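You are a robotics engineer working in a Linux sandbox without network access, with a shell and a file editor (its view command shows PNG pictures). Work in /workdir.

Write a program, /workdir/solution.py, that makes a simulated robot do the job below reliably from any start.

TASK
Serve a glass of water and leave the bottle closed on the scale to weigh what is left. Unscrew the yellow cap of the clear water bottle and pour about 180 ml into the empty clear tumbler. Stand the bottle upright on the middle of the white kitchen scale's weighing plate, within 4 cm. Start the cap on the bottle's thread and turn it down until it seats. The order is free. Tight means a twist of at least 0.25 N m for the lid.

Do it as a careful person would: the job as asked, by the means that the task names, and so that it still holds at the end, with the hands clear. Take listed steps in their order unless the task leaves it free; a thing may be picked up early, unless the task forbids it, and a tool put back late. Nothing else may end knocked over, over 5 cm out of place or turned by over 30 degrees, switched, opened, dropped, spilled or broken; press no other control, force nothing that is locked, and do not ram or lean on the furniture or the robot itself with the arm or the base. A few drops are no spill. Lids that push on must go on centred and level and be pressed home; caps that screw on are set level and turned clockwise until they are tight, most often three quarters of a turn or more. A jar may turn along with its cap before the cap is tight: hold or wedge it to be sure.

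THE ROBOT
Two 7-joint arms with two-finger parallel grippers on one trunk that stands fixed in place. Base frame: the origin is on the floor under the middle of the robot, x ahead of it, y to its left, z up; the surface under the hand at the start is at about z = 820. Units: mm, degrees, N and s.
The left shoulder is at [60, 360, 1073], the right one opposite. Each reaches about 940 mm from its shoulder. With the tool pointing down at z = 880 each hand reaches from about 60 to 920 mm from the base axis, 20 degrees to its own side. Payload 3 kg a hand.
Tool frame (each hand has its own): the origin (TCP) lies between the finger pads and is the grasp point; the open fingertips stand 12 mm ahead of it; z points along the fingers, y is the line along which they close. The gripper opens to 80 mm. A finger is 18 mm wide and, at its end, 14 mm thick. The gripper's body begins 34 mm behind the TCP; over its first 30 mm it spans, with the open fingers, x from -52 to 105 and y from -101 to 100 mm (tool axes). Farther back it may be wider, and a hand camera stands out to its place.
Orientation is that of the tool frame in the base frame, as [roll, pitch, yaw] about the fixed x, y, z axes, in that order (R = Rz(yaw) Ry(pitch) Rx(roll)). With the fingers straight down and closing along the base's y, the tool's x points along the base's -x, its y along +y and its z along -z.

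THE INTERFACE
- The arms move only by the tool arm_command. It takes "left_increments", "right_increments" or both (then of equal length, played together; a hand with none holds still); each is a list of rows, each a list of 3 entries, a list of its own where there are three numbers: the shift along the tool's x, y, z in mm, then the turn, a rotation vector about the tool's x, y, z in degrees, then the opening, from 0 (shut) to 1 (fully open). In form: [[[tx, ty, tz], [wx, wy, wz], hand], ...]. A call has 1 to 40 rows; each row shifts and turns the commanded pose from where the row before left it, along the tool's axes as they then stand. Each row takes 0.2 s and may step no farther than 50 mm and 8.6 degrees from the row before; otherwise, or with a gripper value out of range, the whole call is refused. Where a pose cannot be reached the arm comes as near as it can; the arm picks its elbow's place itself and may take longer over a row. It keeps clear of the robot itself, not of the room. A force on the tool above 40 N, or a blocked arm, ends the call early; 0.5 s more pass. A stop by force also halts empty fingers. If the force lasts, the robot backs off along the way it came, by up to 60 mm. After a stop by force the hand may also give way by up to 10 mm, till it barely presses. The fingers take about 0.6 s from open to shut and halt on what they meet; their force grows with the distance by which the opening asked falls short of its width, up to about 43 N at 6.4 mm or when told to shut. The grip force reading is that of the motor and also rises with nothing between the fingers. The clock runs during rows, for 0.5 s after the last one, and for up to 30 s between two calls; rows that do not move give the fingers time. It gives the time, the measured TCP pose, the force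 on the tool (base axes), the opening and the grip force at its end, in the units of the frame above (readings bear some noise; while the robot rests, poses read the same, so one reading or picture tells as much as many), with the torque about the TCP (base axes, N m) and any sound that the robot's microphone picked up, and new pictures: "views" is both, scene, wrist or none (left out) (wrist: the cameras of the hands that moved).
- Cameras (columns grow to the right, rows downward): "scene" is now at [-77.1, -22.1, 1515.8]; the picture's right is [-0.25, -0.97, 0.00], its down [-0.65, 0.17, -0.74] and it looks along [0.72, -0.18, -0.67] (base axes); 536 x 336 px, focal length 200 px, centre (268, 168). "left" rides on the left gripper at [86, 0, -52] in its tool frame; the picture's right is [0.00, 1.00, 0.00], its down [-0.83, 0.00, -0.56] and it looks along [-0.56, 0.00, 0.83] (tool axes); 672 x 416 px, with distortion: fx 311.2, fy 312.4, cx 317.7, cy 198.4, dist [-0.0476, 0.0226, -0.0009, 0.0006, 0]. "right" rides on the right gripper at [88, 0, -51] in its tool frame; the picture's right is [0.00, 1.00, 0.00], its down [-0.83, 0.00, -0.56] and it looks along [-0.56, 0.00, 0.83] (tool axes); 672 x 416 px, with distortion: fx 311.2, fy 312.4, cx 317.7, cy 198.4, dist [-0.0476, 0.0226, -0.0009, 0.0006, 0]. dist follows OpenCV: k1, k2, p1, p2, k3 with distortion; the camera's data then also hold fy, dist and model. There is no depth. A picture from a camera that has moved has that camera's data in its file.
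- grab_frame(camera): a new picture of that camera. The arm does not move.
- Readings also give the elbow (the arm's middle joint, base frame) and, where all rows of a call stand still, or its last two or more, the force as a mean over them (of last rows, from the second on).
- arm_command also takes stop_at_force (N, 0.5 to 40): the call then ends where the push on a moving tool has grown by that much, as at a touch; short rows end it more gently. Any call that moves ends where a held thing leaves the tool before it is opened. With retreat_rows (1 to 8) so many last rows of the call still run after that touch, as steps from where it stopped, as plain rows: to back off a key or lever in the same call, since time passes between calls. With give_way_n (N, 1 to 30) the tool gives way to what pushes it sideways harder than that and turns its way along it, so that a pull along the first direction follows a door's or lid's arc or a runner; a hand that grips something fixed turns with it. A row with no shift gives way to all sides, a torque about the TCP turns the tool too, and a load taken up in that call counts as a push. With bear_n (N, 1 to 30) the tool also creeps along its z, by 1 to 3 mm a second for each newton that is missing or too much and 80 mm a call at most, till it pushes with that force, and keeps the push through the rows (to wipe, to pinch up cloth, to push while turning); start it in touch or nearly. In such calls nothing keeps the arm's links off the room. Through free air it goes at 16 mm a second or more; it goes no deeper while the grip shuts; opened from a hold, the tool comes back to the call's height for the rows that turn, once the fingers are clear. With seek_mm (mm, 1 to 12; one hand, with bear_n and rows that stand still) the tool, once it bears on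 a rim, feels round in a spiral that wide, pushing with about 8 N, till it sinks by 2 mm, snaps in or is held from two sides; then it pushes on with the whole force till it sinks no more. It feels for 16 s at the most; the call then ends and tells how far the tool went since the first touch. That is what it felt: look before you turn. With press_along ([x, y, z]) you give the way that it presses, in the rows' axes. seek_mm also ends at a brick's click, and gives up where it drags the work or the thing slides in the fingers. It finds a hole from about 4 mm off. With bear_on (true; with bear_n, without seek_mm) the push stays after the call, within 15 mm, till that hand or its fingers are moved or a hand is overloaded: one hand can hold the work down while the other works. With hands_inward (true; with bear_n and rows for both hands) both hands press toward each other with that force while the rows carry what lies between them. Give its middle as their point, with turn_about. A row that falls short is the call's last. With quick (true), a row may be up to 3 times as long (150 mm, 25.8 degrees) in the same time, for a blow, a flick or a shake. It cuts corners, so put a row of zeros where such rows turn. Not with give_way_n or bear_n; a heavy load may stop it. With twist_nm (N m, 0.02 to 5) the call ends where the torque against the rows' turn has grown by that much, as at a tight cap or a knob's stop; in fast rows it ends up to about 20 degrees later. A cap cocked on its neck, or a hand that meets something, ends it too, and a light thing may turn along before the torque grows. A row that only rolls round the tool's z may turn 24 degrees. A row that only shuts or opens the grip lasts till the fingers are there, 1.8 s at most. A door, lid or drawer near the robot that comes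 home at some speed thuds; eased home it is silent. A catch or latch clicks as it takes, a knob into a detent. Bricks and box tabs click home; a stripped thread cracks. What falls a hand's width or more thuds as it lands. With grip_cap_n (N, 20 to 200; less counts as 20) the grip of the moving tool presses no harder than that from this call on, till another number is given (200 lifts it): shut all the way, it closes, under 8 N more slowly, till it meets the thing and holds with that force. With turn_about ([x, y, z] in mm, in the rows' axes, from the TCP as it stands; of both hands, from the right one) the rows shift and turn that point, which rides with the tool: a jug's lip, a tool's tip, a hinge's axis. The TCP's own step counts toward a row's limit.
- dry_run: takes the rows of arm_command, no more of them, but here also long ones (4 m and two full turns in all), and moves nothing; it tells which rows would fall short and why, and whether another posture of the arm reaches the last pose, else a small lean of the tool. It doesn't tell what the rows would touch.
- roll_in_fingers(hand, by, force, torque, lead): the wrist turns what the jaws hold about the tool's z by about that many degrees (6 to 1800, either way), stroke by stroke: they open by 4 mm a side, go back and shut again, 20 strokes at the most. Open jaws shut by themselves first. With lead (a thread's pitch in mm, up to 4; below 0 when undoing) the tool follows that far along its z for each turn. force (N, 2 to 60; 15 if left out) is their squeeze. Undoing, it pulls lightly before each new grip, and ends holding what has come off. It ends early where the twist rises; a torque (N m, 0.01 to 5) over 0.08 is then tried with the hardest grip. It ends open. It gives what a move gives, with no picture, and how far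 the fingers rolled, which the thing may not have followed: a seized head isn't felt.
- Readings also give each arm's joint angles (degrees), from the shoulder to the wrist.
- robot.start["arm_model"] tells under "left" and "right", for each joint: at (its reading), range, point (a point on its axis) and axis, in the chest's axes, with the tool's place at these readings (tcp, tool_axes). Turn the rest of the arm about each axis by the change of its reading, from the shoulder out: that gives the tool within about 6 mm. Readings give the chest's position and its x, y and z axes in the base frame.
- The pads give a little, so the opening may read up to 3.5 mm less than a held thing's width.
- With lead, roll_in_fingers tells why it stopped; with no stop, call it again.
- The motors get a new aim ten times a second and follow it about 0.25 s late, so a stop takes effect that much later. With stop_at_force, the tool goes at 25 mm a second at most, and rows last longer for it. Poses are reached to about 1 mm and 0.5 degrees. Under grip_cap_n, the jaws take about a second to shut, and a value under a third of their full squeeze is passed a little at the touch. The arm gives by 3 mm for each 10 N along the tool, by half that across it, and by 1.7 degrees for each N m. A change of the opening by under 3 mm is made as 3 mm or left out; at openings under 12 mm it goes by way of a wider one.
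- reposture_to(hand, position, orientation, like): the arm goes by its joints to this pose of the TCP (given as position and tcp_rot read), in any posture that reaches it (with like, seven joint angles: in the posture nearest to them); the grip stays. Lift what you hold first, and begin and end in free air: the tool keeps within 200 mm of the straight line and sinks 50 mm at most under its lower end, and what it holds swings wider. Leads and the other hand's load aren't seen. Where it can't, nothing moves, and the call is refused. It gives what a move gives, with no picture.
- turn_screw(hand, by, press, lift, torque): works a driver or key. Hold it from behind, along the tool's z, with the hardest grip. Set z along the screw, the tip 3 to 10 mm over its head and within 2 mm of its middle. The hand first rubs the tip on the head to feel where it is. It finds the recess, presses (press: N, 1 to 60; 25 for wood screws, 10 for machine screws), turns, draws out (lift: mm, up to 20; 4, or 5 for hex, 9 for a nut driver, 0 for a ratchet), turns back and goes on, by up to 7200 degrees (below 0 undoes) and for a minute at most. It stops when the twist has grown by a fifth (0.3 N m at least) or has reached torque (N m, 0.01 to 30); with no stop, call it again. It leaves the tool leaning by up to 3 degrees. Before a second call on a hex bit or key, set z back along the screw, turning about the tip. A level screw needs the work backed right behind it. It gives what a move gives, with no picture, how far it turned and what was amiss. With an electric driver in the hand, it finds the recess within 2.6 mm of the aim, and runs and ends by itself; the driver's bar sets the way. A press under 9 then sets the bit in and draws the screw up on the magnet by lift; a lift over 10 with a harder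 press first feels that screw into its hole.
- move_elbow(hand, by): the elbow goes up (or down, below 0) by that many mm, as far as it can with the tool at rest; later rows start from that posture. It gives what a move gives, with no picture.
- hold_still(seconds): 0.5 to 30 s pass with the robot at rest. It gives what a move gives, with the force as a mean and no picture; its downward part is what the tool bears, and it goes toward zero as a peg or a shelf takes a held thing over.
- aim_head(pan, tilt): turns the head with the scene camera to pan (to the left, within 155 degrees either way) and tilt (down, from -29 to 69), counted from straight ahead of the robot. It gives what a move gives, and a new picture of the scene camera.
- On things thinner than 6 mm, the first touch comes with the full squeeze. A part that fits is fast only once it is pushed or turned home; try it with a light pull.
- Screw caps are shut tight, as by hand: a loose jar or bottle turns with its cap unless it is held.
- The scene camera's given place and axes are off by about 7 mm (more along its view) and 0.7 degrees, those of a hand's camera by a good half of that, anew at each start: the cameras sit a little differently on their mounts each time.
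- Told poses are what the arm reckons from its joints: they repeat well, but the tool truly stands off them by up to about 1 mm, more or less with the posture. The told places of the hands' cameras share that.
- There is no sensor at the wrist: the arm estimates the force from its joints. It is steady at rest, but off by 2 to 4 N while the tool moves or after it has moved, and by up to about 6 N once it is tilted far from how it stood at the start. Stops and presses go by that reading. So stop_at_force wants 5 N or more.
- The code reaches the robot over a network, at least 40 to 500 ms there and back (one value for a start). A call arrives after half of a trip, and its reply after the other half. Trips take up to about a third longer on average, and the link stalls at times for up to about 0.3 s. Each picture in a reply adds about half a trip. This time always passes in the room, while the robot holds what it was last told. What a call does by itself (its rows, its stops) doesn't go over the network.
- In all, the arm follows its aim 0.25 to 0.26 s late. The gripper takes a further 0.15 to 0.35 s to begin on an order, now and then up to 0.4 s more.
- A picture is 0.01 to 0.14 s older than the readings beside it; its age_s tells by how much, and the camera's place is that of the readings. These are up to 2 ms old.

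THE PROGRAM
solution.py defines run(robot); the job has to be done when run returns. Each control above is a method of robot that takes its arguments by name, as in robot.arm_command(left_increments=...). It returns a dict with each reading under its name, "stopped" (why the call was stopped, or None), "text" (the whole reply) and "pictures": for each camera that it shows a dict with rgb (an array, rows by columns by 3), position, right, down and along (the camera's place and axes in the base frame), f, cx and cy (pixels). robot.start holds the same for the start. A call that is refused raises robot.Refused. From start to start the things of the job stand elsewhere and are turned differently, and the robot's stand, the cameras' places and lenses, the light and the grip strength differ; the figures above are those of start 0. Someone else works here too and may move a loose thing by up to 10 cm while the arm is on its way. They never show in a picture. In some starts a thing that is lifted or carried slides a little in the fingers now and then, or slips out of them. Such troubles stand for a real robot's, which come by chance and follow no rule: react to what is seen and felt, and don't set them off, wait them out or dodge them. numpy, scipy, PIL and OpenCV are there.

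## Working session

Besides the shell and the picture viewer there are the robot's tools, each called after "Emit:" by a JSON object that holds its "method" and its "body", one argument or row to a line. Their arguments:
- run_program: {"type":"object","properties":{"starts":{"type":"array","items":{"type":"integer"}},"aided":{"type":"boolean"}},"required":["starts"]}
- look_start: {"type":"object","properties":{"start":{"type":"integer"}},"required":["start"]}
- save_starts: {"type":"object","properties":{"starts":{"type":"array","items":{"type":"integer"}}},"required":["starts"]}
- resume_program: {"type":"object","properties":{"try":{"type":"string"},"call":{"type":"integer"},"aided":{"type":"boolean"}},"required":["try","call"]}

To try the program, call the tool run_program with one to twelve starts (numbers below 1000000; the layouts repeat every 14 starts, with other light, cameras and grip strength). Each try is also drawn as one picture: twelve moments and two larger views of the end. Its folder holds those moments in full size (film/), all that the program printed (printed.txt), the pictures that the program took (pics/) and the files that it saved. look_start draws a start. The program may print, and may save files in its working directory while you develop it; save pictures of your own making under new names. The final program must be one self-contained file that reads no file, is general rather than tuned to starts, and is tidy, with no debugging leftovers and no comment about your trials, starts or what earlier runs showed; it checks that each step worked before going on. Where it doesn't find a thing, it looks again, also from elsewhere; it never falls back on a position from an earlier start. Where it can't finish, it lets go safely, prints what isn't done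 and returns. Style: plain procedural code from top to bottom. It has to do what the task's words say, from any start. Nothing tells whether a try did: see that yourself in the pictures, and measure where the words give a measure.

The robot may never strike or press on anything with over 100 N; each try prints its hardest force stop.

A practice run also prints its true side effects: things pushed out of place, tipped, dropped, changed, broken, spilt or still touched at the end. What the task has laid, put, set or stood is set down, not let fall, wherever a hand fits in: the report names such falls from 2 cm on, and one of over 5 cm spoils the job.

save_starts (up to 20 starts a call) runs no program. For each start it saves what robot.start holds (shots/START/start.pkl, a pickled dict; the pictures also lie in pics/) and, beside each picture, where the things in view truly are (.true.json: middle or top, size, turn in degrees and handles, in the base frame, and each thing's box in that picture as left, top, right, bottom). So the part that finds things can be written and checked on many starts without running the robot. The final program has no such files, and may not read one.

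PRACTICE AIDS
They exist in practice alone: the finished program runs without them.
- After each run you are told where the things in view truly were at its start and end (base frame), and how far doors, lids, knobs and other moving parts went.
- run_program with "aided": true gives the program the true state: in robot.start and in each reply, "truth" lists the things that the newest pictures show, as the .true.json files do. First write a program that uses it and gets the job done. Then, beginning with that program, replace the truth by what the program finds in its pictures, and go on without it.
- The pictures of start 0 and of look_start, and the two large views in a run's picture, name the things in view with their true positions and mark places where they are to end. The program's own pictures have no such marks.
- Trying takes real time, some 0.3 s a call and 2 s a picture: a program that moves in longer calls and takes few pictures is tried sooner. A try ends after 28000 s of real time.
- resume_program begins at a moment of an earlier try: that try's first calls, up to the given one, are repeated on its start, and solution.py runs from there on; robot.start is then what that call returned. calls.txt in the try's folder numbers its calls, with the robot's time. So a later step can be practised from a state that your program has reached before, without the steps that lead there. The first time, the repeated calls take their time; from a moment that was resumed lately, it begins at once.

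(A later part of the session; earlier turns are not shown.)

View /workdir/dev/ends.png

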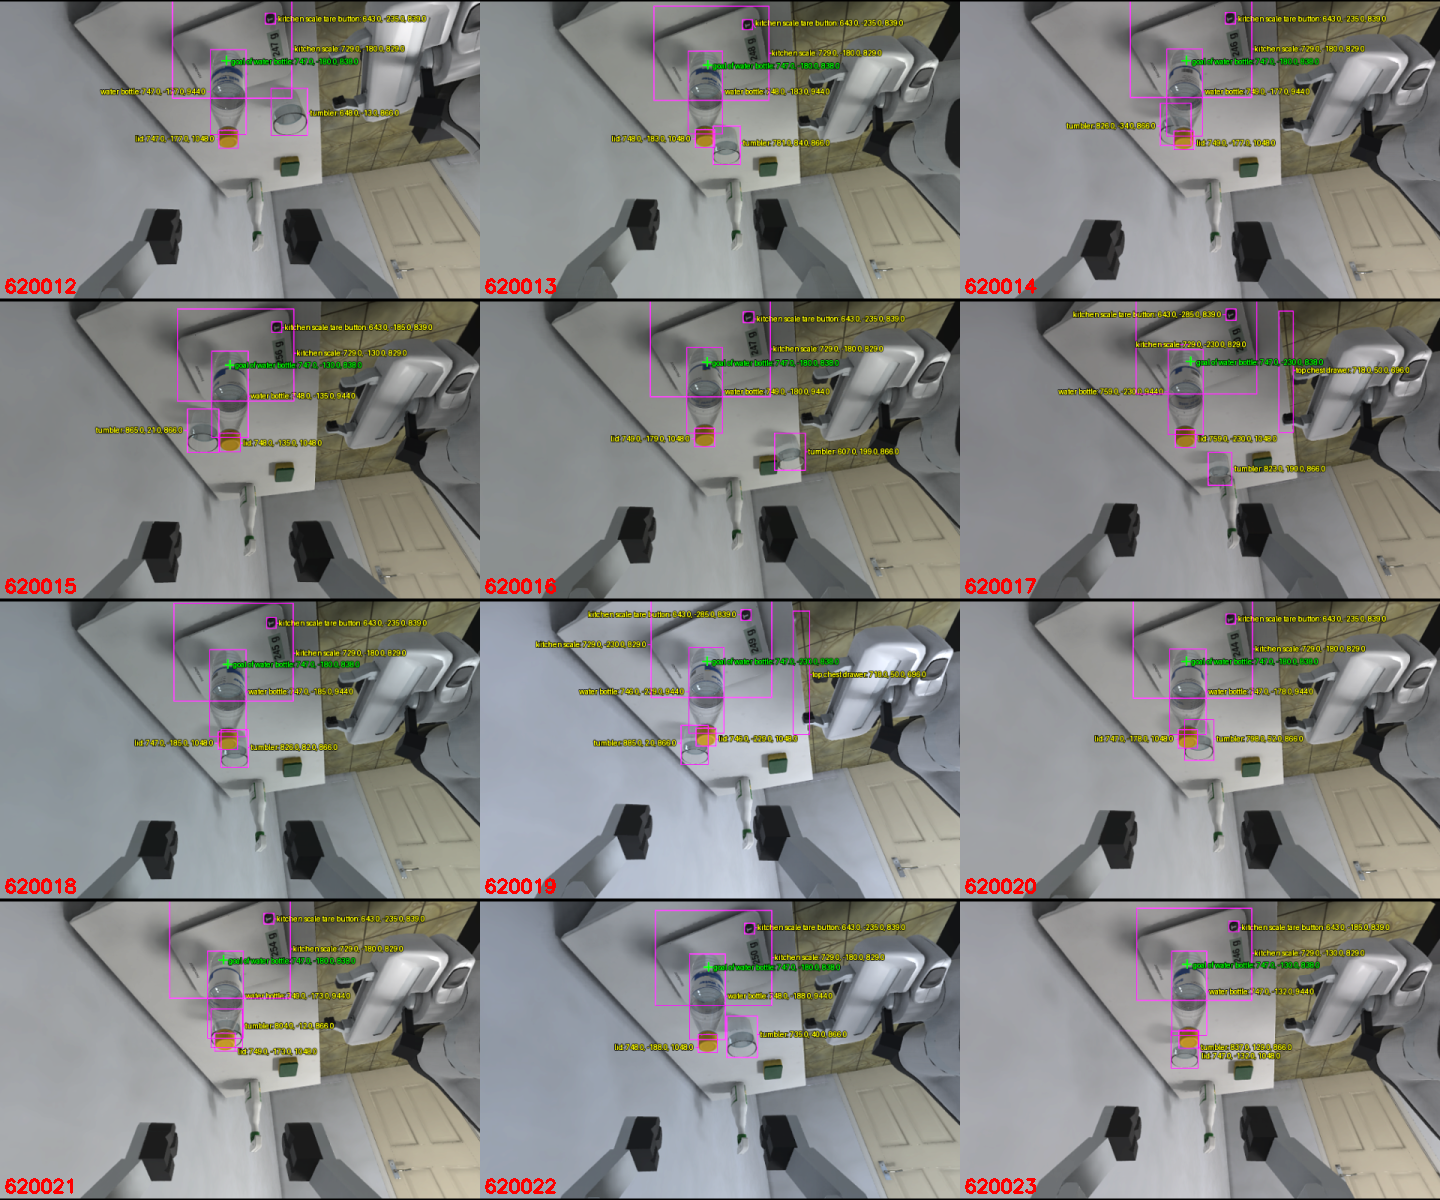

